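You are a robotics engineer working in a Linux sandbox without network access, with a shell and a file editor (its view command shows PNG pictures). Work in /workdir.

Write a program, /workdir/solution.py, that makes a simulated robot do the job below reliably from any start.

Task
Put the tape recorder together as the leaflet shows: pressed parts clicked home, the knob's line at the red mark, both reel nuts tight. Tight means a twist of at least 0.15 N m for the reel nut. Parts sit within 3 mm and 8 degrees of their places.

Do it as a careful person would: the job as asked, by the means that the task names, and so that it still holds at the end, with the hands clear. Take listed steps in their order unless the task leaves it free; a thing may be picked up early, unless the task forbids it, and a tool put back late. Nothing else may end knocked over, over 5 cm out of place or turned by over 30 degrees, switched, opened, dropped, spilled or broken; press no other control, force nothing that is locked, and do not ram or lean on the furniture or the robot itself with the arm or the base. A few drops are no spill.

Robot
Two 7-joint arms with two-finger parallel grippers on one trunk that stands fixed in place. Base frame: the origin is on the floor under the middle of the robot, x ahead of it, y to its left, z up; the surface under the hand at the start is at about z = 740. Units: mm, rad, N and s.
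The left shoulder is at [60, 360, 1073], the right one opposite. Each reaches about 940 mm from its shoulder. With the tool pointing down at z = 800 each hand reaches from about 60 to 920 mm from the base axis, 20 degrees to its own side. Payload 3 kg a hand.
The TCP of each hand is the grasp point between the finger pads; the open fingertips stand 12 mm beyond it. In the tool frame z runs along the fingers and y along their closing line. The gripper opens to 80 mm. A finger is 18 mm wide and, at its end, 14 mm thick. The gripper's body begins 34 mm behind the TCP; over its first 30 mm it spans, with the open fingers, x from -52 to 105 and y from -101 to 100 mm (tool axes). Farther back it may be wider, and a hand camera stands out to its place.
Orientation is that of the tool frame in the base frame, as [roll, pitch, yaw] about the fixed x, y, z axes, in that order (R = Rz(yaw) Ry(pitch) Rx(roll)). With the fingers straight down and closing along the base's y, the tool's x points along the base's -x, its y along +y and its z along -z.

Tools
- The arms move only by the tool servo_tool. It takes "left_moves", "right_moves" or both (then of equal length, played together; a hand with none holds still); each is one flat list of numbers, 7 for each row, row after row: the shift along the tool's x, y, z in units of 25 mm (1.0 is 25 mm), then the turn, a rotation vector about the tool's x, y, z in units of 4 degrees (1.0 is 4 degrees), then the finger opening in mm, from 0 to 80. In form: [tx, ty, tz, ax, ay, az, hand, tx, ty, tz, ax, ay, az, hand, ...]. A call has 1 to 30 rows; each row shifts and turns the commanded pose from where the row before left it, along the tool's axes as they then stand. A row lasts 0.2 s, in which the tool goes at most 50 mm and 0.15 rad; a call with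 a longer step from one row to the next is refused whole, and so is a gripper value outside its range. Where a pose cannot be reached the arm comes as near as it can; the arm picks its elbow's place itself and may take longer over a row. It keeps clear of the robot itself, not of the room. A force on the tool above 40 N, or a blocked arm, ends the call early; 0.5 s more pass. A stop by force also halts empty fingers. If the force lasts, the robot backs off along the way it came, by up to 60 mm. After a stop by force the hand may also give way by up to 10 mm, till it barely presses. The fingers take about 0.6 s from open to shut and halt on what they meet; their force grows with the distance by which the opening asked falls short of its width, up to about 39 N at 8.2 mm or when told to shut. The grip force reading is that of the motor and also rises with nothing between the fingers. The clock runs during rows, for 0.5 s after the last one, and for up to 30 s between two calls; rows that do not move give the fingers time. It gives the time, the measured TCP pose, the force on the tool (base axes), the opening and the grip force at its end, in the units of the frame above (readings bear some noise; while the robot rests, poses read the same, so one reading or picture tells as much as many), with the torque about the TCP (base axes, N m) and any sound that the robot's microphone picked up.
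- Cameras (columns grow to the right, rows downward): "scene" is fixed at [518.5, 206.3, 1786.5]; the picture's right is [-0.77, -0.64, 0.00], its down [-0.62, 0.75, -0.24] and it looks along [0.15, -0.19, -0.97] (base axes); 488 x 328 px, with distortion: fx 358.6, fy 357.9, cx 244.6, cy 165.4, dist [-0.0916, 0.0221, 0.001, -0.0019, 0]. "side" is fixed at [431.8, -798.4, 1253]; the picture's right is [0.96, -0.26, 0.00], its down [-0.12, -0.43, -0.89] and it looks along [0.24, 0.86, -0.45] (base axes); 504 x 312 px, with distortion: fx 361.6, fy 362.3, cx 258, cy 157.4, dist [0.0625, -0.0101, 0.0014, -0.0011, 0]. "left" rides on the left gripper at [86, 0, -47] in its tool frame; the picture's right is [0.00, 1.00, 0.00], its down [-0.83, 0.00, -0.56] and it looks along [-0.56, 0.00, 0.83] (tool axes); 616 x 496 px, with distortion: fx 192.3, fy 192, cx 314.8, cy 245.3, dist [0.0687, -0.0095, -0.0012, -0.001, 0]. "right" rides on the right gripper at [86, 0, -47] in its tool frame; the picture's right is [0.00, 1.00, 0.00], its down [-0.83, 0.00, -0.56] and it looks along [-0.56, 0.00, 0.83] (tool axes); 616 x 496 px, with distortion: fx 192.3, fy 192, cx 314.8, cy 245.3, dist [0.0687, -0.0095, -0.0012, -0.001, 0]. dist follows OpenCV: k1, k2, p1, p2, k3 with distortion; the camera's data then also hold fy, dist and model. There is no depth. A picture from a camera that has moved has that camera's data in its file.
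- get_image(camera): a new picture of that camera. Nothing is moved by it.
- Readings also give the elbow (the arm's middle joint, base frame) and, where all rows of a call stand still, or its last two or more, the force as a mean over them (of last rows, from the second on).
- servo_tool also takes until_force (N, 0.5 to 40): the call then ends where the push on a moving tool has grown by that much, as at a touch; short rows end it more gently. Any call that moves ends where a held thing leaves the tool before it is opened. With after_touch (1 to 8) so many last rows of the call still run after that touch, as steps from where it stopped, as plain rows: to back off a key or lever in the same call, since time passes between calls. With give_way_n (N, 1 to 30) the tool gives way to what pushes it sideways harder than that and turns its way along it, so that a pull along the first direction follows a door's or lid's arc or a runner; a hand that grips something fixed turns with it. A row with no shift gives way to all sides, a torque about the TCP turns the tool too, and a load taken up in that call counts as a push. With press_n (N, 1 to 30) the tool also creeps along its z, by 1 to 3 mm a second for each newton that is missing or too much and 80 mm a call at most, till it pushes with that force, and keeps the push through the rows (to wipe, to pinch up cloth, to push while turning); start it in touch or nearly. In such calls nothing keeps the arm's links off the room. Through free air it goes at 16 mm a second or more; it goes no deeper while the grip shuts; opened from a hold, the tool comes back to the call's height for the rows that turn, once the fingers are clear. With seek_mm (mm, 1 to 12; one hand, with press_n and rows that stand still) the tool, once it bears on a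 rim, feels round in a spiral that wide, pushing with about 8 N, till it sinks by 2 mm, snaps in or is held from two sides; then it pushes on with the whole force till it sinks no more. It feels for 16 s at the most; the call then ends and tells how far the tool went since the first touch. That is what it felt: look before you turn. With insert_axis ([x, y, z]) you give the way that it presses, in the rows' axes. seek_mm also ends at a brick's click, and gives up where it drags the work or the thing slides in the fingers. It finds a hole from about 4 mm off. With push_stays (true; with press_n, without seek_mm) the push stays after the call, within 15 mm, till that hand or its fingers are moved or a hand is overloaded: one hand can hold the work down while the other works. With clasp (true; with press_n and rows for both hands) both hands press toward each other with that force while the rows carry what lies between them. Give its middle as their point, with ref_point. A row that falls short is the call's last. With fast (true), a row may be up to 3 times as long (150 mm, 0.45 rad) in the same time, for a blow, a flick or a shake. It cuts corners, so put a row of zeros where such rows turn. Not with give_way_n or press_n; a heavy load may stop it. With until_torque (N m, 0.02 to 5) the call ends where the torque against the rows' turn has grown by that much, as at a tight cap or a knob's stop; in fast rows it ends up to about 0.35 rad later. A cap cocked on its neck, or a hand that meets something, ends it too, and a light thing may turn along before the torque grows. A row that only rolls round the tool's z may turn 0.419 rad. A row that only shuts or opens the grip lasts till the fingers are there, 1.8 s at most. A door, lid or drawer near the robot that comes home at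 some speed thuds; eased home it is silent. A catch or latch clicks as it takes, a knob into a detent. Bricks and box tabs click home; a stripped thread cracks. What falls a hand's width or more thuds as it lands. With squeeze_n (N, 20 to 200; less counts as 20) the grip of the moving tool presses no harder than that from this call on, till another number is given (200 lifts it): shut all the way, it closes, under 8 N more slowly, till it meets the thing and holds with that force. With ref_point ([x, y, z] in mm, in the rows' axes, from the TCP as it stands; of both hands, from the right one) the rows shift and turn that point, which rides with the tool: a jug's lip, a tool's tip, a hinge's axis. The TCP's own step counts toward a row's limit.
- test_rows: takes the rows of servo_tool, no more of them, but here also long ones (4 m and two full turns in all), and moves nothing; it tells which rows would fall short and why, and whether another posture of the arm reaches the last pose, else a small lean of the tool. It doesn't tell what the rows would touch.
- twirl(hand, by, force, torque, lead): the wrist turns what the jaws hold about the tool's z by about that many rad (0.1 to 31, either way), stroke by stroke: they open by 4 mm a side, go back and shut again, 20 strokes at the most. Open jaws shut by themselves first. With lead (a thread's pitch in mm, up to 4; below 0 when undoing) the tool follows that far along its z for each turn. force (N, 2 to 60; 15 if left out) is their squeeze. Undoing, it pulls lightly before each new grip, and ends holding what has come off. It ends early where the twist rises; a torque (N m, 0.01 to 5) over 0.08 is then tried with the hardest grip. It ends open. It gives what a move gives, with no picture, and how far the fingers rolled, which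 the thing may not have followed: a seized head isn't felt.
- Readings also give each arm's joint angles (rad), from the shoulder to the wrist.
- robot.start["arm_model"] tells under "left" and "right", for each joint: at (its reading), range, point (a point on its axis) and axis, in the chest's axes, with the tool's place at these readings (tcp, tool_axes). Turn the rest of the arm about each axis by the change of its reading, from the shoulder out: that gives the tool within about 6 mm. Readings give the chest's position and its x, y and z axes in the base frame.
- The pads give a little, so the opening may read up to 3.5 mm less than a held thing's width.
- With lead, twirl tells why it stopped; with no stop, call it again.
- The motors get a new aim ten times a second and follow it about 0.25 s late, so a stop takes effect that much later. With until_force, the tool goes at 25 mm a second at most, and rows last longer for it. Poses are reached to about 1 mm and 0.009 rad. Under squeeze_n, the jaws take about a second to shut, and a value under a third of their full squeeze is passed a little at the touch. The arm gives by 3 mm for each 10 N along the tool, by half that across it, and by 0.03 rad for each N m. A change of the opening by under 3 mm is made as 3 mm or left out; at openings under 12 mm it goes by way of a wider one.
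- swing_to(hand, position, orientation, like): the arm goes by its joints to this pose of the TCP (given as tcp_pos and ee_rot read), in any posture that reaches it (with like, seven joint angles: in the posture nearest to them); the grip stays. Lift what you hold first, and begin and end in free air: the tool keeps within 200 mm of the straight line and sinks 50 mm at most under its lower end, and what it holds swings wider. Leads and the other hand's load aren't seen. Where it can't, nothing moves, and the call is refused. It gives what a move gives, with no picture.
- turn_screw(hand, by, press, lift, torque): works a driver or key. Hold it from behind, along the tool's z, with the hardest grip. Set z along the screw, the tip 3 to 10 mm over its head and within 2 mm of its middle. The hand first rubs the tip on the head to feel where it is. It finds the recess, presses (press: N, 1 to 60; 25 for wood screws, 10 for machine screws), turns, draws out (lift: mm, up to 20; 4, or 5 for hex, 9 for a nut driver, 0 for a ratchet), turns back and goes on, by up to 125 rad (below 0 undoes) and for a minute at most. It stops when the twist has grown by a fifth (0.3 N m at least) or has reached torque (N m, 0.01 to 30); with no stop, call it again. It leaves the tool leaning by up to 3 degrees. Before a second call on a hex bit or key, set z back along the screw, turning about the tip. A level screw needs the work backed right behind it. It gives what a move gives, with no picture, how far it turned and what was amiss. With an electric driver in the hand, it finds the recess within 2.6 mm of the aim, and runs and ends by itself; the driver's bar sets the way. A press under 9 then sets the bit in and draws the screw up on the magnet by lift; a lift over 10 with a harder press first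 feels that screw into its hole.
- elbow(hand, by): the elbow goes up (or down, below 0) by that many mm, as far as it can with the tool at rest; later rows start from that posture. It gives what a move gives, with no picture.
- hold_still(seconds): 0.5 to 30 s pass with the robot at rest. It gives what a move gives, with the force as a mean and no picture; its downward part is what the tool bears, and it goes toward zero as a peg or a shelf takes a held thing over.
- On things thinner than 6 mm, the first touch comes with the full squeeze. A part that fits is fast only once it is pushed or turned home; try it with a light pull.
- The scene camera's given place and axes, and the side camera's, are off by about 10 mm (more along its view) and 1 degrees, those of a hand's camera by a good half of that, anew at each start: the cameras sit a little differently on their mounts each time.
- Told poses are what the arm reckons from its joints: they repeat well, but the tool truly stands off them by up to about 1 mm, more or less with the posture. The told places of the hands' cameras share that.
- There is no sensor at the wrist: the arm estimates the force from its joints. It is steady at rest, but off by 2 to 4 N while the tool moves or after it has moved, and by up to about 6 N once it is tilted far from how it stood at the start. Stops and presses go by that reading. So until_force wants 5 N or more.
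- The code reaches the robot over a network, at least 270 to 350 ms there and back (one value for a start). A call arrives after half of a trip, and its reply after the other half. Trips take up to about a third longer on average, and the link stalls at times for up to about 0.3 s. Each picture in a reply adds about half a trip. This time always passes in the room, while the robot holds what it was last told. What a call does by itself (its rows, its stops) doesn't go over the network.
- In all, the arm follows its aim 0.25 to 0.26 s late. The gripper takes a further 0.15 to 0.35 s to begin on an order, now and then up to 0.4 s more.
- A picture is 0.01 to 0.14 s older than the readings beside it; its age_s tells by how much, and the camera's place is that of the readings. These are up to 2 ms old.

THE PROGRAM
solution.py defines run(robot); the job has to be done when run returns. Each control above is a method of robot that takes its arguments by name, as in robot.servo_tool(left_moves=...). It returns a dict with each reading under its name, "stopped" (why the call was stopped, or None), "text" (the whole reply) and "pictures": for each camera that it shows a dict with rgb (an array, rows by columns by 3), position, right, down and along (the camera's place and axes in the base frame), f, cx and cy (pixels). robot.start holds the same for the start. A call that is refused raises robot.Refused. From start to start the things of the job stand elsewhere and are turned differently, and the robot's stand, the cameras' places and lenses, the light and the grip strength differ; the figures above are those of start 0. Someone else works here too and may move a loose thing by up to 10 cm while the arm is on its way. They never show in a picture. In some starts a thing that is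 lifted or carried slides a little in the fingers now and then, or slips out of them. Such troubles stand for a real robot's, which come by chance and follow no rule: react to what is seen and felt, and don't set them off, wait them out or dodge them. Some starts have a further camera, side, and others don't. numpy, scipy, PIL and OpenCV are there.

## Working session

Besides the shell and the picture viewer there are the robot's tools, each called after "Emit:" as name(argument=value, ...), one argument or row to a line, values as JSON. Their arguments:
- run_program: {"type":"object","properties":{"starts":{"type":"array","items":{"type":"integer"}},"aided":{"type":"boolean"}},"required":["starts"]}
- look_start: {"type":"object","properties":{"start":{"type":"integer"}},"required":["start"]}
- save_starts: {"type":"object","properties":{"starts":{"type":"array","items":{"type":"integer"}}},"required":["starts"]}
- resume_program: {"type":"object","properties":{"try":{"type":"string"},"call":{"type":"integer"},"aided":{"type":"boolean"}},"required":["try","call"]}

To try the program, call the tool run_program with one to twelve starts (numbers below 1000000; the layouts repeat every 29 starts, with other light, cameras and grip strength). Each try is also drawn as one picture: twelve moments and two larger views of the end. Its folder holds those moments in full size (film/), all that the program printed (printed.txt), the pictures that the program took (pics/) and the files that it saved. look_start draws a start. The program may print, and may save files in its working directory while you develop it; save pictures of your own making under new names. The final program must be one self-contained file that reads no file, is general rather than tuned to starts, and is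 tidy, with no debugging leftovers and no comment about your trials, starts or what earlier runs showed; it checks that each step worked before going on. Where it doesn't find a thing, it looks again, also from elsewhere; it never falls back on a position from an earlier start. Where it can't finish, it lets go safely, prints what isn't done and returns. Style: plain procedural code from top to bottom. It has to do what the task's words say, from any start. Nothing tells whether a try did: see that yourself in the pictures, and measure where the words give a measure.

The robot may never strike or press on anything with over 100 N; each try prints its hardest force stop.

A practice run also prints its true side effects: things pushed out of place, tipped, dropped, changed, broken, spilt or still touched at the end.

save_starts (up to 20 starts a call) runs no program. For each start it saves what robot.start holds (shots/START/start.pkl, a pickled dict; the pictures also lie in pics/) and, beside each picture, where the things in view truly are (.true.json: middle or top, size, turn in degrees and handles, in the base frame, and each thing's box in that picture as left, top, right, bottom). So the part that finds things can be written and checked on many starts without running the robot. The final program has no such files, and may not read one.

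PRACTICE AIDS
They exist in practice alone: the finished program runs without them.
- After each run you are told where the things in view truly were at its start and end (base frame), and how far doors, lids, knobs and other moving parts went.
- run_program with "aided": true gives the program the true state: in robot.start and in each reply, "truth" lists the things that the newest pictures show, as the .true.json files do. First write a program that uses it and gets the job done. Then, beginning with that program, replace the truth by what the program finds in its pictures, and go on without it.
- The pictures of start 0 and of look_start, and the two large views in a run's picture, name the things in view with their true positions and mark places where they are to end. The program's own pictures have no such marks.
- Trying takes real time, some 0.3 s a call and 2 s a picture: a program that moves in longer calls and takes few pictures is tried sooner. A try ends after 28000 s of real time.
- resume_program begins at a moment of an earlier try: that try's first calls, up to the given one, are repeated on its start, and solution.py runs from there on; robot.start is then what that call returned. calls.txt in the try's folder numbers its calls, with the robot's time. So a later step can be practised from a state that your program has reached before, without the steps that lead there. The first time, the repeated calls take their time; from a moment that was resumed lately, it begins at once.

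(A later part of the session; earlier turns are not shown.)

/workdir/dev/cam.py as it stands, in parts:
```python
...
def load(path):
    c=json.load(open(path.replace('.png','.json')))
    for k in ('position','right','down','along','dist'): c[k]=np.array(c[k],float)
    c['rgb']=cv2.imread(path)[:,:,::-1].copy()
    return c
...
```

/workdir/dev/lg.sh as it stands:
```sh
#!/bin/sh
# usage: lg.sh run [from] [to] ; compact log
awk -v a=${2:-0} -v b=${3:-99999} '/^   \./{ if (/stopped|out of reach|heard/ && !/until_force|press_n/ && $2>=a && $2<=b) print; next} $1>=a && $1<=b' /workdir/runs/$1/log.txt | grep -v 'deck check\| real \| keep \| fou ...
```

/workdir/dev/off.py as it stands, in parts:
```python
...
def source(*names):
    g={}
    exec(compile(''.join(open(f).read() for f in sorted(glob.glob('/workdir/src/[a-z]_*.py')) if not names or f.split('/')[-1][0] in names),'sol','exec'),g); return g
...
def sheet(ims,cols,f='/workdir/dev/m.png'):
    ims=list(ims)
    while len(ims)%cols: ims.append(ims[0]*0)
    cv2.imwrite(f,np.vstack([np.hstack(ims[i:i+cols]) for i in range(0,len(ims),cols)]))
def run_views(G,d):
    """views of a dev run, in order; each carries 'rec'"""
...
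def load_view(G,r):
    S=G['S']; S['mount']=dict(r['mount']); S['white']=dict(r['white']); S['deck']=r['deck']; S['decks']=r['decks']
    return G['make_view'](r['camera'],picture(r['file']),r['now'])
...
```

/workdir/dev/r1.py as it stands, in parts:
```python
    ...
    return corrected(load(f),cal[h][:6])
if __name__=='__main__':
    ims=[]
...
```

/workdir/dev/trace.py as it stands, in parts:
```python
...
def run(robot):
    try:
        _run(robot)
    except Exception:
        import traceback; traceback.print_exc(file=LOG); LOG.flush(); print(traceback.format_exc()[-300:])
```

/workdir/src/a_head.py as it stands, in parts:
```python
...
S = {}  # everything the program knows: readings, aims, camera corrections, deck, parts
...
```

```bash
cd /workdir/dev; cat > v15.py <<'E'
from off import *
G=source(*'abc'); S=G['S']; G['note']=lambda *a:None
d='/workdir/runs/025_start54'; R=run_views(G,d); s=pickle.load(open(d+'/state1.pkl','rb'))
for i,r in enumerate(R):
    if r['camera']!='left' or 390<r['t']<435 or r['t']>452: continue
    v=load_view(G,r); S['mount']=dict(s['mount']); g=s['deck']; S['white']=s['white']; S['deck']=g
    E=G['plate_edges'](v,g,8); err=G['edge_errors'](v,E,g,None)
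    out=[round(float(np.median(err[(E[:,3]==a)&(E[:,4]==b)])),1) if ((E[:,3]==a)&(E[:,4]==b)).sum()>8 else None for a in (0,1) for b in (-1,1)]
    ts=[t for t in r['truth'] if t['name'] in ('reel platter','pinch roller','guide roller','roller cap') and np.hypot(*(v['told'][:2]-t['centre'][:2]))<130]
    pe=[]
    for t in ts:
        p,sup=G['fit_outline'](t['name'],[v],np.r_[t['centre'][:2],0.],740,(6,3,2))
        if sup>0.6: pe.append(((p[:2]-t['centre'][:2])@v['tool'][:2,:2]).round(1))
    print(i,r['t'],v['tcp'].round(),round(G['bearing'](v['tool'][:,1])-90),np.round(r['now']['left_joint angles'],1),out,*pe)
E
python v15.py
```

```text
0 1.9 [620. 300. 960.] 0 [ 0.   0.2  0.1  2.1 -0.   0.8  0.1] [0.2, -0.1, 0.3, 0.4]
2 6.0 [690. 245. 945.] 65 [ 0.2  0.4 -0.   1.8  0.   0.9  1.3] [-0.3, None, -0.1, 0.6] [ 0.1 -1.5] [-0.5 -2. ] [ 0.4 -1.6]
4 10.2 [750. 300. 950.] 0 [-0.   0.6  0.1  1.6 -0.1  1.   0.1] [0.1, 0.1, -0.1, 0.5] [-1.5 -0.3]
6 14.3 [751. 270. 940.] -60 [-0.1  0.6  0.3  1.6 -0.2  1.  -0.8] [0.2, 0.1, 0.1, 0.2]
8 18.3 [720. 205. 930.] -115 [-0.2  0.6  0.5  1.7 -0.3  1.  -1.6] [-1.0, 0.0, -0.0, None]
10 22.2 [690. 301. 940.] -170 [-0.5  0.5  0.7  1.9 -0.4  0.9 -2.6] [0.2, None, 0.1, None] [-0.2  0.9]
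12 54.2 [609.  56. 782.] -80 [ 0.2  0.7  0.3  1.9 -0.4  0.6 -0.6] [None, None, None, None] [-0.6 -1.9] [-0.8 -0.6] [-1.8  0.9]
13 73.3 [610. 277. 786.] -90 [-0.2  0.6  0.4  2.2 -0.4  0.5 -1.1] [None, None, None, None] [0.3 0.3]
14 78.9 [676. 177. 781.] -40 [ 0.   0.7  0.3  1.8 -0.3  0.6 -0.2] [None, None, None, None] [-0.6 -0.7] [-1.   0.7]
15 98.3 [640. 337. 786.] -80 [-0.3  0.6  0.4  2.1 -0.4  0.5 -1.1] [None, None, None, None] [-0.9 -0. ]
19 129.4 [766.  16. 840.] -12 [ 0.2  1.1  0.5  0.9 -0.5  1.1  0.4] [-2.3, -0.2, 0.7, 0.5] [-0.5 -1.8] [-1.  -2.5] [-1.3 -1.5]
20 138.4 [668.  38. 794.] -192 [-0.2  1.1  0.9  1.6 -1.   1.  -2.4] [None, None, None, None] [-0.1  1.2]
23 184.4 [571. 136. 781.] -70 [-2.  -0.7  2.5  2.1  0.8  0.6 -1.3] [None, None, None, None] [ 3.4 -0. ]
24 200.1 [599. 366. 784.] -40 [-2.3 -0.7  2.4  2.2  0.9  0.6 -1.3] [None, None, None, None] [ 3.3 -0.3]
25 205.8 [722. 117. 783.] 10 [-2.  -1.1  2.3  1.6  1.   0.6  0. ] [None, None, None, None] [5.  1.2] [3.8 0.3]
26 210.6 [716. 118. 781.] 0 [-2.2 -1.1  2.3  1.5  0.9  1.  -0.1] [None, None, None, None] [5.  1.1] [3.6 0.6]
27 227.9 [710. 347. 785.] -40 [-2.4 -1.   2.3  1.7  0.9  0.9 -1.2] [None, None, None, None] [1.6 1.4] [ 3.8 -0.1]
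32 296.3 [689. 119. 781.] 0 [-2.  -1.1  2.2  1.6  1.   1.  -0.2] [None, None, None, None] [4.2 0.8]
33 316.9 [700. 372. 790.] -260 [-2.2 -1.2  2.   1.7  1.2  1.1  1.1] [None, None, None, None] [1.2 1. ] [-1.1 -3.6]
34 322.0 [748. 386. 930.] 16 [-2.4 -1.   2.   1.6  0.9  1.2 -0.2] [3.8, None, 2.7, -2.5] [-0.2 -0.1] [-0.1 -0. ] [-1.2  1.2] [-0.8 -0.1] [-0.  -0.7]
35 327.1 [688. 323. 930.] -104 [-2.3 -0.6  2.2  1.9  0.6  1.  -2.1] [3.5, None, 2.3, -4.9] [ 0.8 -0.1] [-0.2 -2.4] [1.2 0.8] [-0.4 -0.2]
36 333.1 [748. 389. 840.] 17 [-2.4 -1.1  2.1  1.6  1.   1.1 -0.3] [None, None, None, None] [-0.5  0.9] [0.7 1.2] [0.7 0.1]
37 339.7 [688. 326. 795.] -104 [-2.4 -0.9  2.4  1.8  0.8  0.8 -2.3] [None, None, None, None] [2.1 0.6] [ 1.9 -1.6] [2.4 2.4] [ 0.9 -0.4]
38 346.5 [690. 374. 826.] 6 [-2.2 -1.   2.1  1.8  1.1  1.  -0.5] [None, None, None, None] [1.2 1.2] [3.2 1.4] [-0.4  3.7] [0.  0.9]
39 349.8 [640. 241. 930.] 0 [-1.8 -0.8  1.9  2.   0.9  1.1 -0.4] [0.7, -3.7, 2.6, -2.0] [ 0.9 -0.1]
41 354.8 [833. 191. 864.] -60 [-2.6 -1.3  2.3  0.9  0.8  1.3 -1.1] [4.0, -3.6, -0.5, -4.1]
42 359.4 [833. 192. 931.] -60 [-2.6 -1.2  2.3  0.8  0.8  1.4 -1.1] [2.2, -2.8, -0.2, -2.7]
44 363.5 [640. 243. 930.] 0 [-1.8 -0.8  1.9  2.   0.9  1.1 -0.4] [0.8, -3.8, 2.6, -1.8] [ 1.7 -1.6] [0.8 0. ]
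46 368.5 [833. 194. 862.] -60 [-2.6 -1.3  2.3  0.8  0.8  1.3 -1.1] [4.0, None, -0.3, -3.8]
48 373.7 [834. 193. 931.] -60 [-2.6 -1.2  2.3  0.8  0.8  1.4 -1.1] [2.0, -2.6, -0.1, -2.8]
50 377.8 [640. 244. 931.] 0 [-1.8 -0.8  1.9  2.   0.9  1.1 -0.3] [0.9, -3.7, 2.5, -1.7] [ 1.6 -1.2] [0.8 0.3]
52 382.7 [834. 193. 863.] -60 [-2.6 -1.2  2.3  0.9  0.8  1.3 -1.1] [4.3, None, -0.7, -3.8]
54 387.9 [833. 193. 930.] -60 [-2.6 -1.2  2.3  0.8  0.8  1.4 -1.1] [2.2, -3.2, -0.1, -3.4]
74 435.2 [620. 304. 960.] 0 [-1.8 -0.7  1.8  2.1  0.8  1.1 -0.4] [1.7, -3.6, 2.4, -1.7] [ 2.1 -0. ] [1.2 1.6] [1.1 0.3]
76 439.3 [690. 248. 945.] 65 [-1.9 -1.   1.8  1.8  1.   1.2  0.7] [0.7, None, 2.4, -2.7] [-0.3 -1.2]
78 443.3 [750. 304. 949.] 0 [-2.3 -0.9  2.   1.5  0.9  1.2 -0.4] [2.5, -4.7, 1.7, -1.8] [-0.3 -0.2] [0.  0.1] [-1.2  1.7] [-0.9  0.2] [-0.5  0.3]
80 446.5 [640. 242. 930.] 0 [-1.8 -0.8  1.9  2.   0.9  1.1 -0.3] [0.8, -3.8, 2.6, -2.0] [ 1.7 -1.7] [ 0.8 -0. ]
82 451.4 [831. 191. 862.] -60 [-2.5 -1.2  2.3  0.9  0.8  1.3 -1.1] [3.7, -3.5, -0.5, -4.3]
```

```bash
cd /workdir/dev; cat > st2.py <<'E'
from off import *
for d in sorted(sum([glob.glob('/workdir/runs/%s_*'%a) for a in sys.argv[1:]],[])):
    recs=[]
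    with open(d+'/views.pkl','rb') as f:
        while True:
            try: recs.append(pickle.load(f))
            except EOFError: break
    o=[]
    for h in ('left','right'):
        Q=np.array([r['now'][h+'_joint angles'] for r in recs if r['camera']==h]); P=np.array([r['now'][h+'_tcp_pos'] for r in recs if r['camera']==h]); i=Q[:,1].argmin()
        o.append('%s q1 %.1f..%.1f q3 %.1f..%.1f q2min %.2f at %s'%(h[0],Q[:,0].min(),Q[:,0].max(),Q[:,2].min(),Q[:,2].max(),Q[i,1],P[i].round()))
    print(d[14:],*o)
E
python st2.py 022 023 024 025; python - <<'E'
import pickle
s=pickle.load(open('/workdir/shots/0/start.pkl','rb')); m=s['arm_model']
print(m['left'])
E
head -c 600 /workdir/runs/025_start54/calls.txt; grep -n 'joints' /workdir/runs/025_start54/log.txt | head -3
```

```text
022_start15 l q1 -0.4..1.1 q3 -0.7..0.6 q2min 0.21 at [620. 234. 960.] r q1 -0.4..0.6 q3 -0.1..0.7 q2min 0.22 at [ 620. -225.  960.]
022_start17 l q1 -0.4..1.3 q3 -1.1..0.7 q2min 0.21 at [619. 241. 960.] r q1 -0.3..1.0 q3 -1.0..0.6 q2min 0.20 at [ 579. -229.  919.]
022_start2 l q1 -2.3..0.4 q3 -0.0..2.4 q2min -1.07 at [750.  42. 862.] r q1 -0.7..0.3 q3 -0.1..1.4 q2min 0.20 at [ 620. -265.  960.]
022_start22 l q1 -0.4..0.6 q3 -0.1..0.8 q2min 0.18 at [620. 295. 960.] r q1 -0.3..0.6 q3 -0.3..0.8 q2min 0.26 at [ 620. -165.  960.]
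023_start0 l q1 -0.4..0.5 q3 -0.0..0.7 q2min 0.21 at [620. 236. 960.] r q1 -0.5..0.4 q3 -0.1..0.9 q2min 0.22 at [ 621. -225.  960.]
023_start10 l q1 -2.8..0.4 q3 -0.1..2.4 q2min -1.20 at [672. 684. 811.] r q1 -0.5..0.5 q3 -0.0..1.2 q2min 0.28 at [ 620. -150.  960.]
023_start7 l q1 -2.3..0.4 q3 -0.1..2.5 q2min -1.25 at [733. -64. 848.] r q1 -0.6..0.4 q3 -0.1..0.9 q2min 0.18 at [ 620. -290.  960.]
023_start8 l q1 -2.6..0.6 q3 -0.1..2.5 q2min -1.59 at [ 695. -109.  782.] r q1 -0.7..0.8 q3 -0.4..1.2 q2min 0.33 at [ 620. -105.  960.]
024_start0 l q1 -0.4..0.6 q3 -0.3..0.7 q2min 0.21 at [620. 235. 960.] r q1 -0.5..0.5 q3 -0.2..1.0 q2min 0.22 at [ 620. -225.  960.]
024_start4 l q1 -2.4..0.4 q3 -0.0..2.5 q2min -1.27 at [755.  82. 848.] r q1 -2.6..0.3 q3 -0.0..2.5 q2min -1.34 at [ 812. -102.  863.]
024_start6 l q1 -2.5..0.4 q3 -0.0..2.5 q2min -1.33 at [750.  44. 848.] r q1 -0.8..0.6 q3 -0.1..1.3 q2min 0.20 at [ 620. -256.  960.]
024_start7 l q1 -2.6..0.4 q3 -0.1..2.5 q2min -1.34 at [830. 228. 781.] r q1 -0.4..0.7 q3 -0.4..0.8 q2min 0.19 at [ 620. -290.  960.]
025_start38 l q1 -2.6..0.4 q3 -0.1..2.5 q2min -1.24 at [704. 584. 810.] r q1 -0.8..0.5 q3 -0.1..1.0 q2min 0.19 at [ 620. -270.  960.]
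025_start40 l q1 -0.7..0.7 q3 -0.2..0.9 q2min 0.12 at [577. 325. 930.] r q1 -0.3..0.9 q3 -0.7..0.9 q2min 0.30 at [ 620. -130.  960.]
025_start41 l q1 -2.6..0.3 q3 -0.1..2.8 q2min -1.27 at [749. 325. 783.] r q1 -2.5..0.4 q3 -0.1..2.5 q2min -1.20 at [825. -98. 863.]
025_start42 l q1 -2.5..0.3 q3 -0.0..2.5 q2min -1.27 at [763. 282. 781.] r q1 -2.4..0.3 q3 -0.0..2.6 q2min -1.24 at [755.  21. 939.]
025_start43 l q1 -2.5..0.2 q3 -0.0..2.6 q2min -1.29 at [830. 172. 863.] r q1 -0.3..0.6 q3 -0.1..0.9 q2min 0.25 at [ 620. -185.  960.]
025_start45 l q1 -2.4..0.3 q3 -0.0..2.5 q2min -1.17 at [719. -76. 939.] r q1 -0.4..0.5 q3 -0.0..0.8 q2min 0.22 at [ 620. -215.  960.]
025_start47 l q1 -0.7..0.5 q3 -0.0..1.2 q2min 0.24 at [619. 190. 960.] r q1 -2.6..0.2 q3 -0.0..2.5 q2min -1.27 at [ 824. -150.  862.]
025_start49 l q1 -2.5..0.2 q3 -0.1..2.5 q2min -1.35 at [ 626. -192.  781.] r q1 -0.3..1.0 q3 -1.0..0.7 q2min 0.28 at [ 620. -149.  960.]
025_start52 l q1 -2.6..0.3 q3 -0.0..2.5 q2min -1.34 at [ 600. -217.  781.] r q1 -2.5..0.4 q3 -0.0..2.6 q2min -1.38 at [ 811. -207.  782.]
025_start54 l q1 -2.6..0.2 q3 -0.0..2.5 q2min -1.26 at [833. 194. 862.] r q1 -2.6..0.4 q3 -0.0..2.6 q2min -1.34 at [ 791. -133.  786.]
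025_start55 l q1 -2.5..0.3 q3 0.3..2.5 q2min -1.28 at [832.  28. 863.] r q1 -0.6..0.8 q3 -0.4..0.9 q2min 0.18 at [ 620. -309.  960.]
025_start57 l q1 -2.6..0.3 q3 -0.1..2.4 q2min -1.22 at [739. -46. 941.] r q1 -0.6..0.6 q3 -0.1..1.0 q2min 0.26 at [ 620. -165.  960.]
{'at': [0.1597, -0.28728, 0.15307, 2.48884, 0.05341, 0.93759, 0.27489], 'range': [[-2.86234, 2.86234], [-1.72788, 1.72788], [-2.86234, 2.86234], [0.10472, 3.03687], [-2.86234, 2.86234], [-0.57596, 3.12414], [-3.64774, 2.07694]], 'point': [[60.0, 360.0, 0.0], [60.0, 360.0, 0.0], [-28.4, 374.2, 303.0], [46.8, 349.4, 326.2], [390.5, 247.9, 165.3], [390.5, 247.9, 165.3], [475.1, 224.0, 58.3]], 'axis': [[0.0, 0.0, -1.0], [0.159, 0.9873, 0.0], [0.2798, -0.0451, -0.959], [0.3015, 0.9525, 0.0432], [-0.7759, 0.2187, 0.5917], [0.2714, 0.9625, 0.0001], [0.0, -0.0001, 1.0]], 'slides': [False, False, False, False, False, False, False], 'tcp': [475.1, 224.0, -41.7], 'tool_axes': [[-1.0, -0.0001, 0.0], [-0.0001, 1.0, 0.0001], [0.0, 0.0001, -1.0]]}
1 1.9 s servo_tool
2 2.3 s get_image
3 2.9 s get_image
4 6.0 s servo_tool
5 6.5 s get_image
6 7.1 s get_image
7 10.2 s servo_tool
8 10.6 s get_image
9 11.2 s get_image
10 14.3 s servo_tool
11 14.7 s get_image
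12 15.3 s get_image
13 18.3 s servo_tool
14 18.7 s get_image
15 19.4 s get_image
16 22.2 s servo_tool
17 22.6 s get_image
18 23.2 s get_image
19 49.4 s servo_tool
20 54.2 s servo_tool
21 54.6 s get_image
22 56.0 s servo_tool
23 58.2 s servo_tool
24 59.4 s servo_tool
25 60.4 s servo_tool
26 61.6 s servo_tool
27 63.6 s servo_tool
28 67.3 s servo_tool
29 69.4 s servo_tool
30 70.5 s servo_too
```

```bash
cd /workdir/dev; python - <<'E'
from off import *
G=source(*'ab'); S=G['S']; ims=[]
for n in range(29):
    st=pickle.load(open(f'/workdir/shots/{n}/start.pkl','rb')); v=G['make_view']('scene',st['pictures']['scene'],st)
    im=np.ascontiguousarray(st['pictures']['scene']['rgb'][:,:,::-1])
    for y in (520,-520):
        a,b=G['project'](v,np.array([[610,y,740.],[610,y,940.]])).round().astype(int); cv2.line(im,tuple(a),tuple(b),(0,0,255),2); cv2.circle(im,tuple(a),4,(0,255,0),1)
    ims.append(cv2.resize(im,(390,262),interpolation=cv2.INTER_AREA))
sheet(ims[:20],5)
E
```

```text
(no output)
```

View /workdir/dev/m.png

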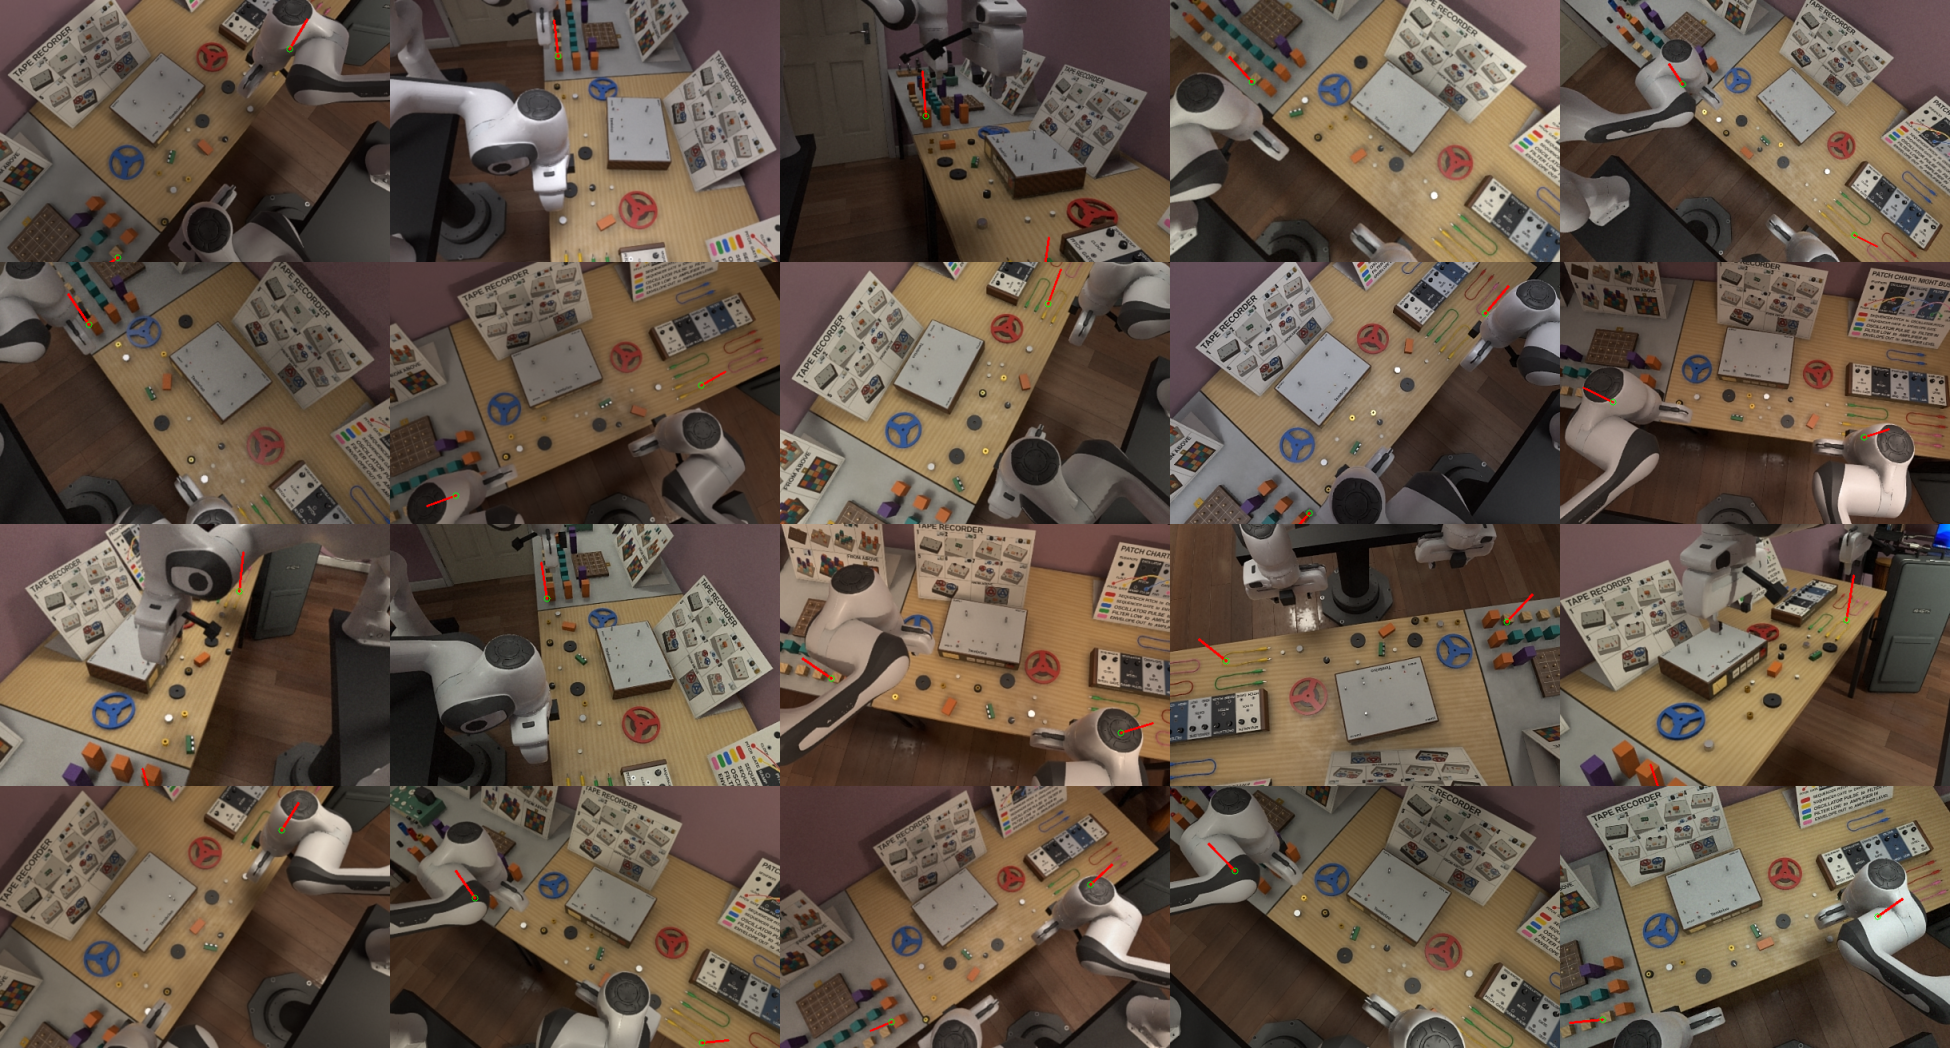

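```bash
cd /workdir/dev; cat > crop.py <<'E'
from off import *
G=source(*'abc'); S=G['S']
def crop(r,xyz,half=50,z=4,label=''):
    v=load_view(G,r); c=G['project'](v,np.array(xyz,float)); x0,y0=(c-half).astype(int)
    im=np.clip(v['rgb'][:,:,::-1]/150,0,1.7)**0.7*170; im=cv2.warpAffine(im.astype(np.uint8),np.float32([[z,0,-x0*z],[0,z,-y0*z]]),(int(2*half*z),int(2*half*z)),flags=cv2.INTER_CUBIC)
    cv2.putText(im,'%s %.0f'%(label,r['t']),(5,15),0,0.5,(0,255,255)); return im
if __name__=='__main__':
    ims=[]
    for a in sys.argv[1:]:
        run,t0,t1,x,y,*z=a.split(','); R=run_views(G,'/workdir/runs/'+run)
        ims+=[crop(r,(float(x),float(y),float(z[0]) if z else 750),60,3,run[-3:]) for r in R if float(t0)<=r['t']<=float(t1)]
    sheet(ims[:20],5)
E
python crop.py 025_start42,350,370,667,-240 025_start42,440,451,667,-240 025_start42,500,510,667,-240 025_start38,425,435,644,112 025_start38,470,490,644,112
```

```text
(no output)
```

View /workdir/dev/m.png

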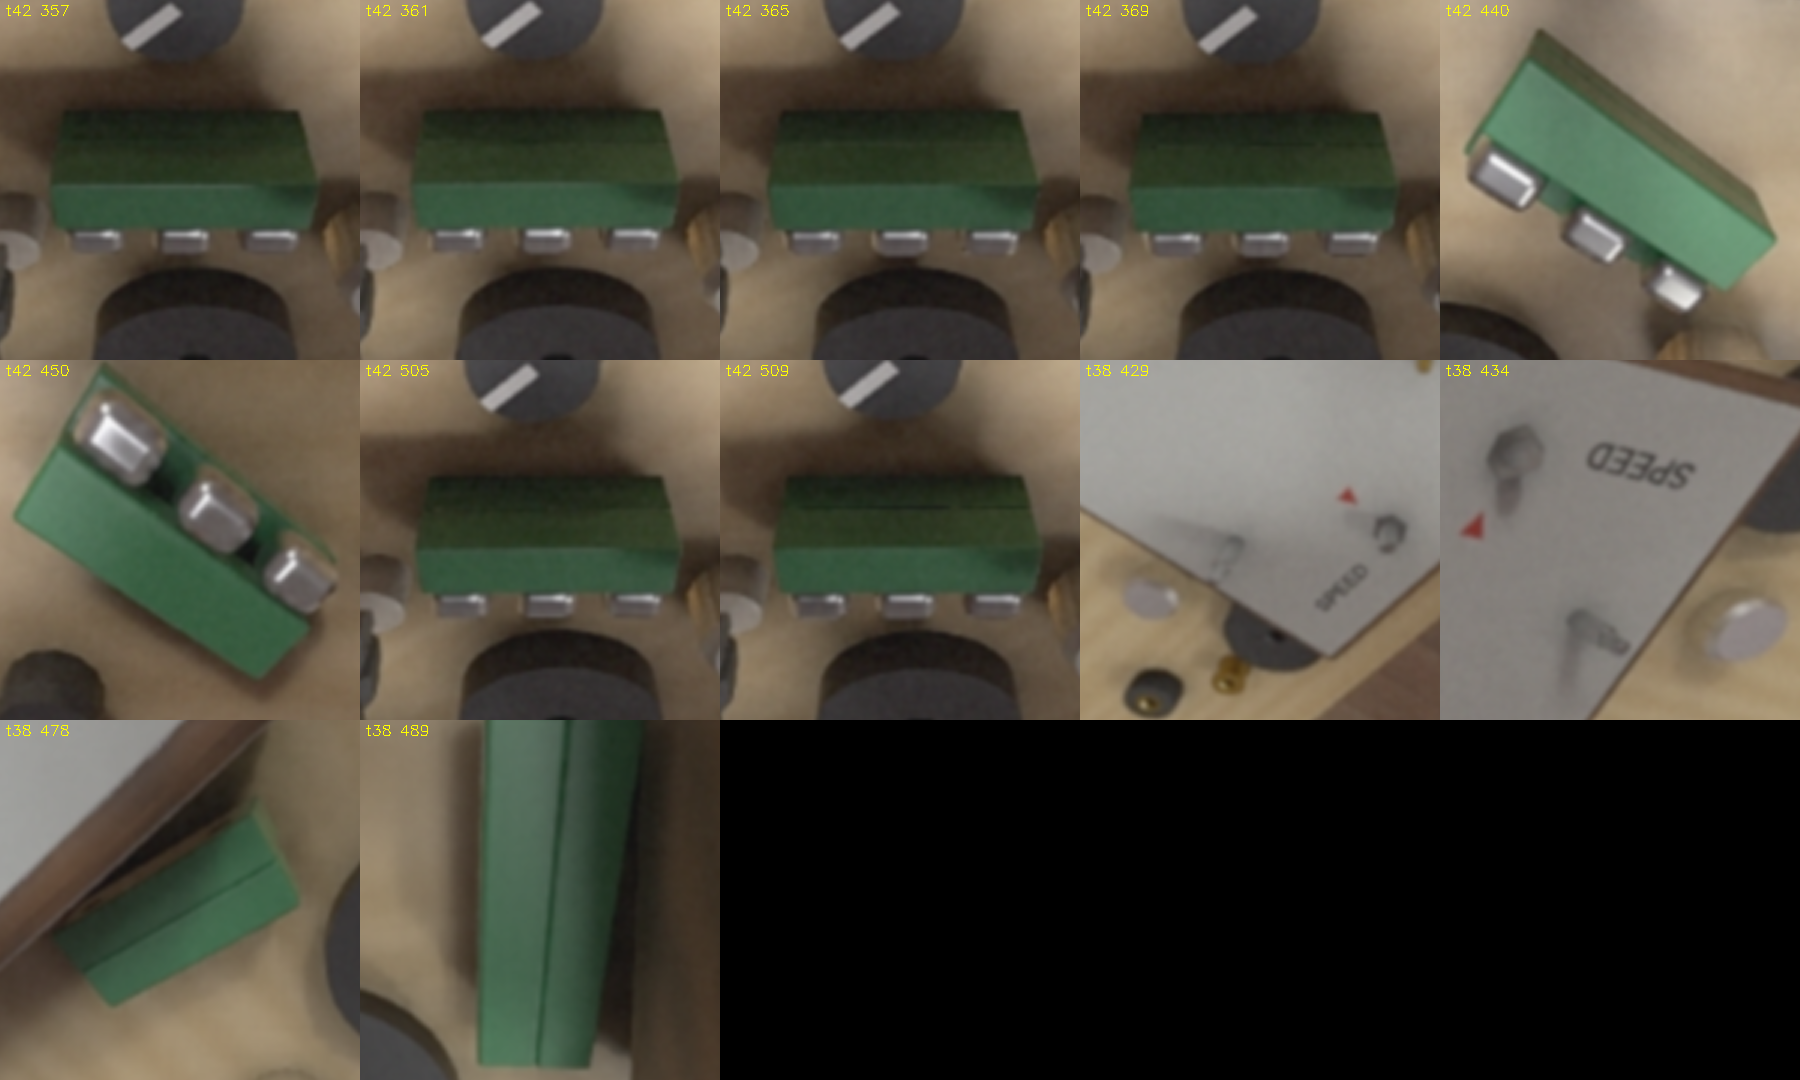

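```bash
cd /workdir; for s in 38 40 41 42 43 45 47 49 52 54 55 57; do echo == $s; W=150 dev/lg.sh 025_start$s | grep -v 'twist at the wrist' | grep 'LOST\|ORACLE\|failed\|lane check\|STOPPED\|stopped\|out of reach' | grep -v 'ORACLE good head block truth .66'; done
```

```text
== 38
 . 86.3 l p[688.1, 46.7, 839.0] F[-0.1, -2.9, -1.3] w0.0 stopped in row 5 (left hand): the held thing left the tool; the commanded pose is now the mea
86 LOST reel platter [688.1 46.7 839. ] 0.0 stopped in row 5 (left hand): the held thing left the tool; the commanded pose is now the measured one
105 ORACLE good reel platter truth [689.0, 45.0, 745.0] 16.0 0 740.0 mine True [689.26 45.61 0. ] 0 740.0
 . 416.4 l p[667.3, 76.6, 862.9] F[-0.6, -2.6, 0.8] w27.2 stopped in row 19 (left hand): the held thing left the tool; the commanded pose is now the m
421 LOST head block [656.8 -36.8 849.4] 0.0 None
507 ORACLE BAD head block truth [644.0, 112.0, 751.0] 172.0 90 740.0 mine False [656.8 -36.8 0. ] 0 740.0
507 STOPPED lost
== 40
248 lane check guide roller
272 ORACLE good guide roller truth [589.0, 374.0, 747.0] 19.0 0 740.0 mine True [589.09 373.49 0. ] 0 740.0
272 lane check roller cap
304 ORACLE good roller cap truth [730.0, -67.0, 746.0] -22.0 0 740.0 mine True [730.74 -68.91 -0. ] 0 740.0
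330 lane check guide roller
354 ORACLE good guide roller truth [589.0, 374.0, 747.0] 19.0 0 740.0 mine True [588.98 373.54 -0. ] 0 740.0
381 lane check guide roller
405 ORACLE good guide roller truth [589.0, 374.0, 747.0] 19.0 0 740.0 mine True [588.93 373.51 0. ] 0 740.0
430 lane check guide roller
454 ORACLE good guide roller truth [589.0, 374.0, 747.0] 19.0 0 740.0 mine True [588.85 373.63 -0. ] 0 740.0
937 ORACLE good full reel truth [703.0, -190.0, 746.0] 127.0 0 740.0 mine True [ 704.24 -190.89 -22.7 ] 0 740.0
== 41
267 lane check reel nut
294 ORACLE good reel nut truth [655.0, -152.0, 748.0] -29.0 0 740.0 mine True [ 655.04 -152.11 -0. ] 0 740.0
294 lane check guide roller
318 ORACLE good guide roller truth [591.0, 281.0, 747.0] -14.0 0 740.0 mine True [591.45 280.9 0. ] 0 740.0
348 lane check guide roller
371 ORACLE good guide roller truth [591.0, 281.0, 747.0] -14.0 0 740.0 mine True [591.74 281.11 0. ] 0 740.0
399 lane check guide roller
425 ORACLE good guide roller truth [591.0, 281.0, 747.0] -14.0 0 740.0 mine True [591.71 281.12 -0. ] 0 740.0
 . 430.6 l p[733.9, 145.6, 884.7] F[-0.1, 2.0, -0.6] w26.1 r p[747.1, -99.9, 861.7] F[0.5, 2.2, 0.7] w25.5 left hand out of reach, approached as far a
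442 lane check guide roller
467 ORACLE good guide roller truth [591.0, 281.0, 747.0] -14.0 0 740.0 mine True [591.62 281.07 -0. ] 0 740.0
 . 472.5 l p[733.4, 146.9, 884.6] F[-1.4, -0.5, -0.3] w26.4 r p[745.8, -97.0, 862.7] F[-0.2, 1.2, 0.7] w26.1 left hand out of reach, approached as far
484 lane check guide roller
510 ORACLE good guide roller truth [591.0, 281.0, 747.0] -14.0 0 740.0 mine True [591.54 281.05 -0. ] 0 740.0
 . 516.1 l p[740.5, 142.6, 884.5] F[-0.6, 0.7, 1.0] w26.1 r p[747.0, -98.1, 862.6] F[-0.3, 0.0, 1.9] w26.1 left hand out of reach, approached as far a
527 lane check guide roller
553 ORACLE good guide roller truth [591.0, 281.0, 747.0] -14.0 0 740.0 mine True [591.44 281.12 -0. ] 0 740.0
580 lane check guide roller
606 ORACLE good guide roller truth [591.0, 281.0, 747.0] -14.0 0 740.0 mine True [591.69 280.87 0. ] 0 740.0
== 42
== 43
 . 96.0 l p[626.1, 140.0, 784.9] F[0.2, 1.5, -0.9] w0.0 stopped in row 5 (left hand): the held thing left the tool; the commanded pose is now the meas
96 LOST reel platter [626.1 140. 784.9] 0.0 stopped in row 5 (left hand): the held thing left the tool; the commanded pose is now the measured one
118 ORACLE good reel platter truth [627.0, 98.0, 745.0] 119.0 0 740.0 mine True [627.17 98.99 -0. ] 0 740.0
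840 ORACLE good full reel truth [852.0, -222.0, 746.0] -102.0 0 740.0 mine True [ 853.17 -221.98 -12.87] 0 740.0
== 45
75 ORACLE good head cover truth [654.0, -121.0, 752.0] 3.0 0 740.0 mine True [ 654.12 -119.9 3.25] 0 740.0
 . 1420.4 r p[747.3, -64.1, 847.5] F[-0.1, -1.7, -0.4] w39.9 right hand out of reach, approached as far as the arm can: row 1 (row 1: joint 7 at its e
== 47
128 ORACLE good pinch roller truth [661.0, 210.0, 747.0] -89.0 0 740.0 mine True [661.57 210.28 -0. ] 0 740.0
== 49
892 ORACLE good full reel truth [663.0, -238.0, 746.0] -140.0 0 740.0 mine True [ 663.81 -237.25 -49.74] 0 740.0
== 52
 . 145.6 r p[654.0, 88.8, 784.5] F[0.0, -0.3, 1.8] w0.0 stopped in row 4 (right hand): the held thing left the tool; the commanded pose is now the mea
146 LOST head block [654. 88.8 784.5] 0.0 stopped in row 4 (right hand): the held thing left the tool; the commanded pose is now the measured one
 . 194.4 r p[640.6, -12.3, 783.5] F[0.6, 1.5, 0.5] w8.1 stopped in row 9 (right hand): the held thing left the tool; the commanded pose is now the mea
198 LOST head block [ 625.2 -109.5 763.6] 0.0 None
224 ORACLE good head block truth [648.0, 35.0, 749.0] 137.0 0 740.0 mine True [644.39 30.97 136.42] 0 740.0
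 . 820.1 r p[703.9, -109.4, 869.1] F[0.8, -0.1, 0.6] w11.3 stopped in row 6 (right hand): the held thing left the tool; the commanded pose is now the 
823 LOST reel platter [753.1 20.9 872. ] 0.0 None
856 ORACLE good reel platter truth [704.0, -108.0, 745.0] 78.0 0 740.0 mine True [ 704.02 -108.27 -0. ] 0 740.0
== 54
138 ORACLE good head block truth [715.0, 31.0, 749.0] -141.0 0 740.0 mine True [718.47 26.2 219.06] 0 740.0
346 ORACLE BAD roller cap truth [700.0, 375.0, 746.0] -3.0 0 740.0 mine True [699.81 374.94 96.3 ] -90 740.0
483 STOPPED the deck could not be drawn near enough
== 55
266 ORACLE good roller cap truth [628.0, -231.0, 746.0] -122.0 0 740.0 mine True [ 628.2 -231.46 0. ] 0 740.0
== 57
```

```bash
cd /workdir; awk '$2>1330 && $1=="." || $1>1330 && $1!="."' runs/025_start45/log.txt | sed 's/  */ /g' | cut -c1-330 | tail -22; grep '430.6' runs/025_start41/log.txt | cut -c1-400; for s in 40 41 42 43 45 47 49 52 55 57; do grep ' twirl ' runs/025_start$s/log.txt | awk '{printf "%s %s %s | ", $1, $4, $5} END {print ""}'; done
```

```text
 . 1351.6 r p[748.9, -62.3, 848.0] F[-1.0, -0.2, 0.6] w39.5 fingers rolled: 14.992 strokes: 6
1352 twirl 0.8 29.984 False
 . 1352.7 r p[749.4, -61.0, 848.4] F[-0.8, -0.5, 0.0] w39.5
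 . 1419.4 r p[747.4, -65.5, 846.6] F[-0.1, 0.7, 0.8] w39.9 fingers rolled: 10.838 strokes: 7
1419 twirl -0.6 40.822 False
 . 1420.4 r p[747.3, -64.1, 847.5] F[-0.1, -1.7, -0.4] w39.9 right hand out of reach, approached as far as the arm can: row 1 (row 1: joint 7 at its end (1 is at the shoulder); short by 3.0 mm and 0.0 rad)
 . 1442.0 r p[747.3, -64.7, 846.8] F[0.2, 1.4, 0.5] w39.7 fingers rolled: 0.035 strokes: 2 stopped: the twist at the wrist rose to the torque asked for
1442 twirl -0.4 40.857 True
 . 1443.1 r p[749.1, -62.3, 848.2] F[-1.0, -2.5, 0.5] w39.7
 . 1508.2 r p[749.3, -63.3, 848.8] F[0.1, -0.3, 0.0] w38.4 fingers rolled: 11.362 strokes: 8 stopped: the twist at the wrist rose to the torque asked for
1508 twirl 1.6 52.219 True
 . 1509.5 r p[749.6, -61.8, 847.9] F[-0.9, -0.6, 0.4] w38.4
 . 1522.4 r p[749.4, -62.6, 848.3] F[-0.1, -0.4, -0.6] w38.9 fingers rolled: 0.017 strokes: 2 stopped: the twist at the wrist rose to the torque asked for
 . 1523.9 r p[749.4, -62.6, 848.3] F[-1.5, -0.1, 0.7] w24.4
 . 1525.2 r p[749.4, -62.6, 848.3] F[-1.8, -0.7, 1.9] w25.0
 . 1526.7 r p[749.3, -62.6, 848.3] F[-0.1, -0.7, 0.0] w37.0
 . 1528.1 r p[749.6, -63.3, 884.3] F[-0.1, -0.5, -1.2] w37.0
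 . 1529.3 l p[470.0, 400.5, 990.7] F[2.5, 0.8, -1.5] w37.0
 . 1532.8 r p[466.9, -397.2, 989.3] F[0.0, 1.6, 0.1] w37.0
   . 430.6  l p[733.9, 145.6, 884.7] F[-0.1, 2.0, -0.6] w26.1 r p[747.1, -99.9, 861.7] F[0.5, 2.2, 0.7] w25.5 left hand out of reach, approached as far as the arm can: row 13 (row 13: the arm would meet the other arm; short by 17.0 mm and 0.07 rad)
1173 14.992 False | 1237 29.984 False | 1295 38.519000000000005 True | 1365 52.290000000000006 False | 1379 52.325 True | 1438 57.945 True | 1552 14.992 False | 1616 29.984 False | 1685 44.976 False | 1730 51.783 True | 
1237 14.992 False | 1299 29.984 False | 1356 38.693 True | 1429 53.685 False | 1492 57.874 True | 1594 14.992 False | 1656 29.984 False | 1706 38.676 True | 1756 45.151 True | 1822 57.543000000000006 False | 1835 57.578 True | 
1405 14.992 False | 1469 29.984 False | 1526 37.995000000000005 True | 1591 46.791000000000004 True | 1688 14.992 False | 1752 29.984 False | 1812 38.292 True | 1874 53.284000000000006 False | 1899 54.087 True | 
992 14.992 False | 1057 29.984 False | 1113 37.821 True | 1144 41.661 True | 1166 43.755 True | 1277 14.992 False | 1341 29.984 False | 1390 37.838 True | 
971 14.992 False | 1035 29.984 False | 1098 39.583 True | 1164 53.72 False | 1188 54.086999999999996 True | 1289 14.992 False | 1352 29.984 False | 1419 40.822 False | 1442 40.857 True | 1508 52.219 True | 
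960 14.992 False | 1024 29.984 False | 1082 37.978 True | 1139 48.45 True | 1236 14.992 False | 1300 29.984 False | 1349 38.013000000000005 True | 1407 46.687000000000005 True | 
1073 14.992 False | 1128 29.984 False | 1176 37.471000000000004 True | 1239 52.46300000000001 False | 1253 52.498000000000005 True | 1354 14.992 False | 1418 29.984 False | 1468 38.92 True | 1529 49.916000000000004 False | 1553 50.300000000000004 True | 1606 55.431000000000004 True | 
1060 14.992 False | 1124 29.984 False | 1181 38.309 True | 1213 42.724999999999994 True | 1253 45.849 True | 1312 59.339999999999996 True | 1422 14.992 False | 1484 29.984 False | 1535 38.938 True | 1612 51.504000000000005 True | 
976 14.992 False | 1032 29.984 False | 1092 38.222 True | 1143 43.807 True | 1208 52.726 True | 1311 14.992 False | 1375 29.984 False | 1433 37.908 True | 1463 41.224000000000004 True | 1530 50.19500000000001 True | 
995 14.992 False | 1050 29.984 False | 1117 44.976 False | 1187 59.968 False | 1205 61.085 True | 1308 14.992 False | 1371 29.984 False | 1423 39.217 True | 1491 48.623999999999995 True | 
```

```bash
cd /workdir; W=150 dev/lg.sh 025_start40 0 305 | grep -v 'stances\|took' | tail -32; W=150 dev/lg.sh 025_start52 135 235 | grep -v 'stances'
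```

```text
102 confirm head block 0.76 [-0.8 -1.5] -0.4 E [-0.4 -1.6] 0.1 tilt 0 z 749.0
116 put head block 0.1
119 confirm head block 1.0 [0.3 0.1] -0.0 E [-1.2 0.8] -0.0 tilt 0 z 749.0
119 shift pinch roller left [585. 256. -0.] 0 [650. 371.65] yaw -100 -90 0 0 28
125 confirm pinch roller 1.0 [-0.2 0.3] 0 E [ 0. -0.] 0.0 tilt 0 z 747.0
136 put pinch roller 0.1
139 confirm pinch roller 0.88 [-0.3 0.6] 0 E [-0.3 0.2] 0.0 tilt 0 z 747.0
139 shift reel nut right [667. -94. 0.] 0 [ 680. -103.35] yaw 50 110 0 0 15
148 confirm reel nut 0.9 [-0.3 -0.1] 0 E [ 0.2 -1.1] 0.0 tilt 0 z 748.0
163 put reel nut -0.1
166 confirm reel nut 0.9 [-0.1 0.1] 0 E [ 0.9 -2.3] 0.0 tilt 0 z 748.0
166 shift speed knob left [576. 52. 3.] 0 [ 645. -143.35] yaw -77 -40 0 0 36
176 confirm speed knob 0.99 [-1.2 1.2] -3.0 E [ 0.1 -0.2] 0.0 tilt 0 z 748.0
189 put speed knob 0.0
192 confirm speed knob 0.92 [-2.1 -0. ] -2.0 E [-1.1 0.6] -2.0 tilt 0 z 748.0
192 shift guide roller right [683. -40. -0.] 0 [ 760. -103.35] yaw 60 80 0 0 26
202 confirm guide roller 0.94 [-0.4 -0.4] 0 E [ 0.1 -1.1] 0.0 tilt 0 z 747.0
215 put guide roller 0.1
218 confirm guide roller 0.88 [-0.2 -0.1] 0 E [-0.2 -2.5] 0.0 tilt 0 z 747.0
218 shift roller cap left [612. 125. 0.] 0 [610. 391.65] yaw -70 20 0 0 48
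227 confirm roller cap 0.94 [-0.6 1.3] 0 E [-0.3 0.7] 0.0 tilt 0 z 746.0
241 put roller cap -0.1
244 confirm roller cap 0.93 [-0.4 -0.5] 0 E [-0.4 -0.8] 0.0 tilt 0 z 746.0
248 lane check guide roller
260 places guide roller [(0.78, ([588., 374., 0.]), 740.0)]
272 examined guide roller 1.0 [589.09 373.49 0. ] 740.0 0 E [ 0.1 -0.5] 0.0 tilt 0 z 747.0
272 ORACLE good guide roller truth [589.0, 374.0, 747.0] 19.0 0 740.0 mine True [589.09 373.49 0. ] 0 740.0
272 lane check roller cap
287 places roller cap [(1.0, ([730., -69., 0.]), 740.0), (0.46, ([ 596., -265., 0.]), 740.0), (0.38, ([888., -1., 0.]), 826.3), (0.37, ([908., 11., 0.
304 examined roller cap 0.76 [730.74 -68.91 -0. ] 740.0 0 E [ 0.7 -1.9] 0.0 tilt 0 z 746.0
304 ORACLE good roller cap truth [730.0, -67.0, 746.0] -22.0 0 740.0 mine True [730.74 -68.91 -0. ] 0 740.0
304 shift roller cap right [731. -69. -0.] 0 [ 730. -123.35] yaw 80 70 0 0 11
135 confirm head block 0.81 [-1. -0.5] 0.0 E [-0.8 0.4] 0.1 tilt 0 z 749.0
144 took head block miss [ 0.2 -0.3 -0.3] w 47.6
 . 145.6 r p[654.0, 88.8, 784.5] F[0.0, -0.3, 1.8] w0.0 stopped in row 4 (right hand): the held thing left the tool; the commanded pose is now the mea
146 LOST head block [654. 88.8 784.5] 0.0 stopped in row 4 (right hand): the held thing left the tool; the commanded pose is now the measured one
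158 places head block [(0.99, ([658., 99., 98.]), 740.0), (0.37, ([662., 73., 98.]), 740.0)]
174 examined head block 0.99 [657.52 99.07 97.52] 740.0 0 E [-0. -0.3] -0.5 tilt 0 z 749.0
174 ORACLE good head block truth [662.0, 100.0, 749.0] 98.0 0 740.0 mine True [657.52 99.07 97.52] 0 740.0
174 shift head block right [658. 99. 98.] 0 [ 625. -110.09] yaw 8 90 0 0 34
185 confirm head block 0.69 [-1. 1.] 0.0 E [-1. 0.7] -0.4 tilt 0 z 749.0
192 took head block miss [ 0.4 -0. 0. ] w 47.6
 . 194.4 r p[640.6, -12.3, 783.5] F[0.6, 1.5, 0.5] w8.1 stopped in row 9 (right hand): the held thing left the tool; the commanded pose is now the mea
198 LOST head block [ 625.2 -109.5 763.6] 0.0 None
206 places head block [(0.44, ([646., 29., 135.]), 740.0), (0.38, ([ 708., -305., 90.]), 740.0)]
224 examined head block 0.97 [644.39 30.97 136.42] 740.0 0 E [-0.5 -0.7] -0.6 tilt 0 z 749.0
224 ORACLE good head block truth [648.0, 35.0, 749.0] 137.0 0 740.0 mine True [644.39 30.97 136.42] 0 740.0
224 shift head block right [644. 31. 136.] 0 [ 625. -110.09] yaw 46 90 0 0 14
235 confirm head block 0.88 [ 0.1 -0.4] 1.6 E [-0.4 -1.1] 1.1 tilt 0 z 749.0
```

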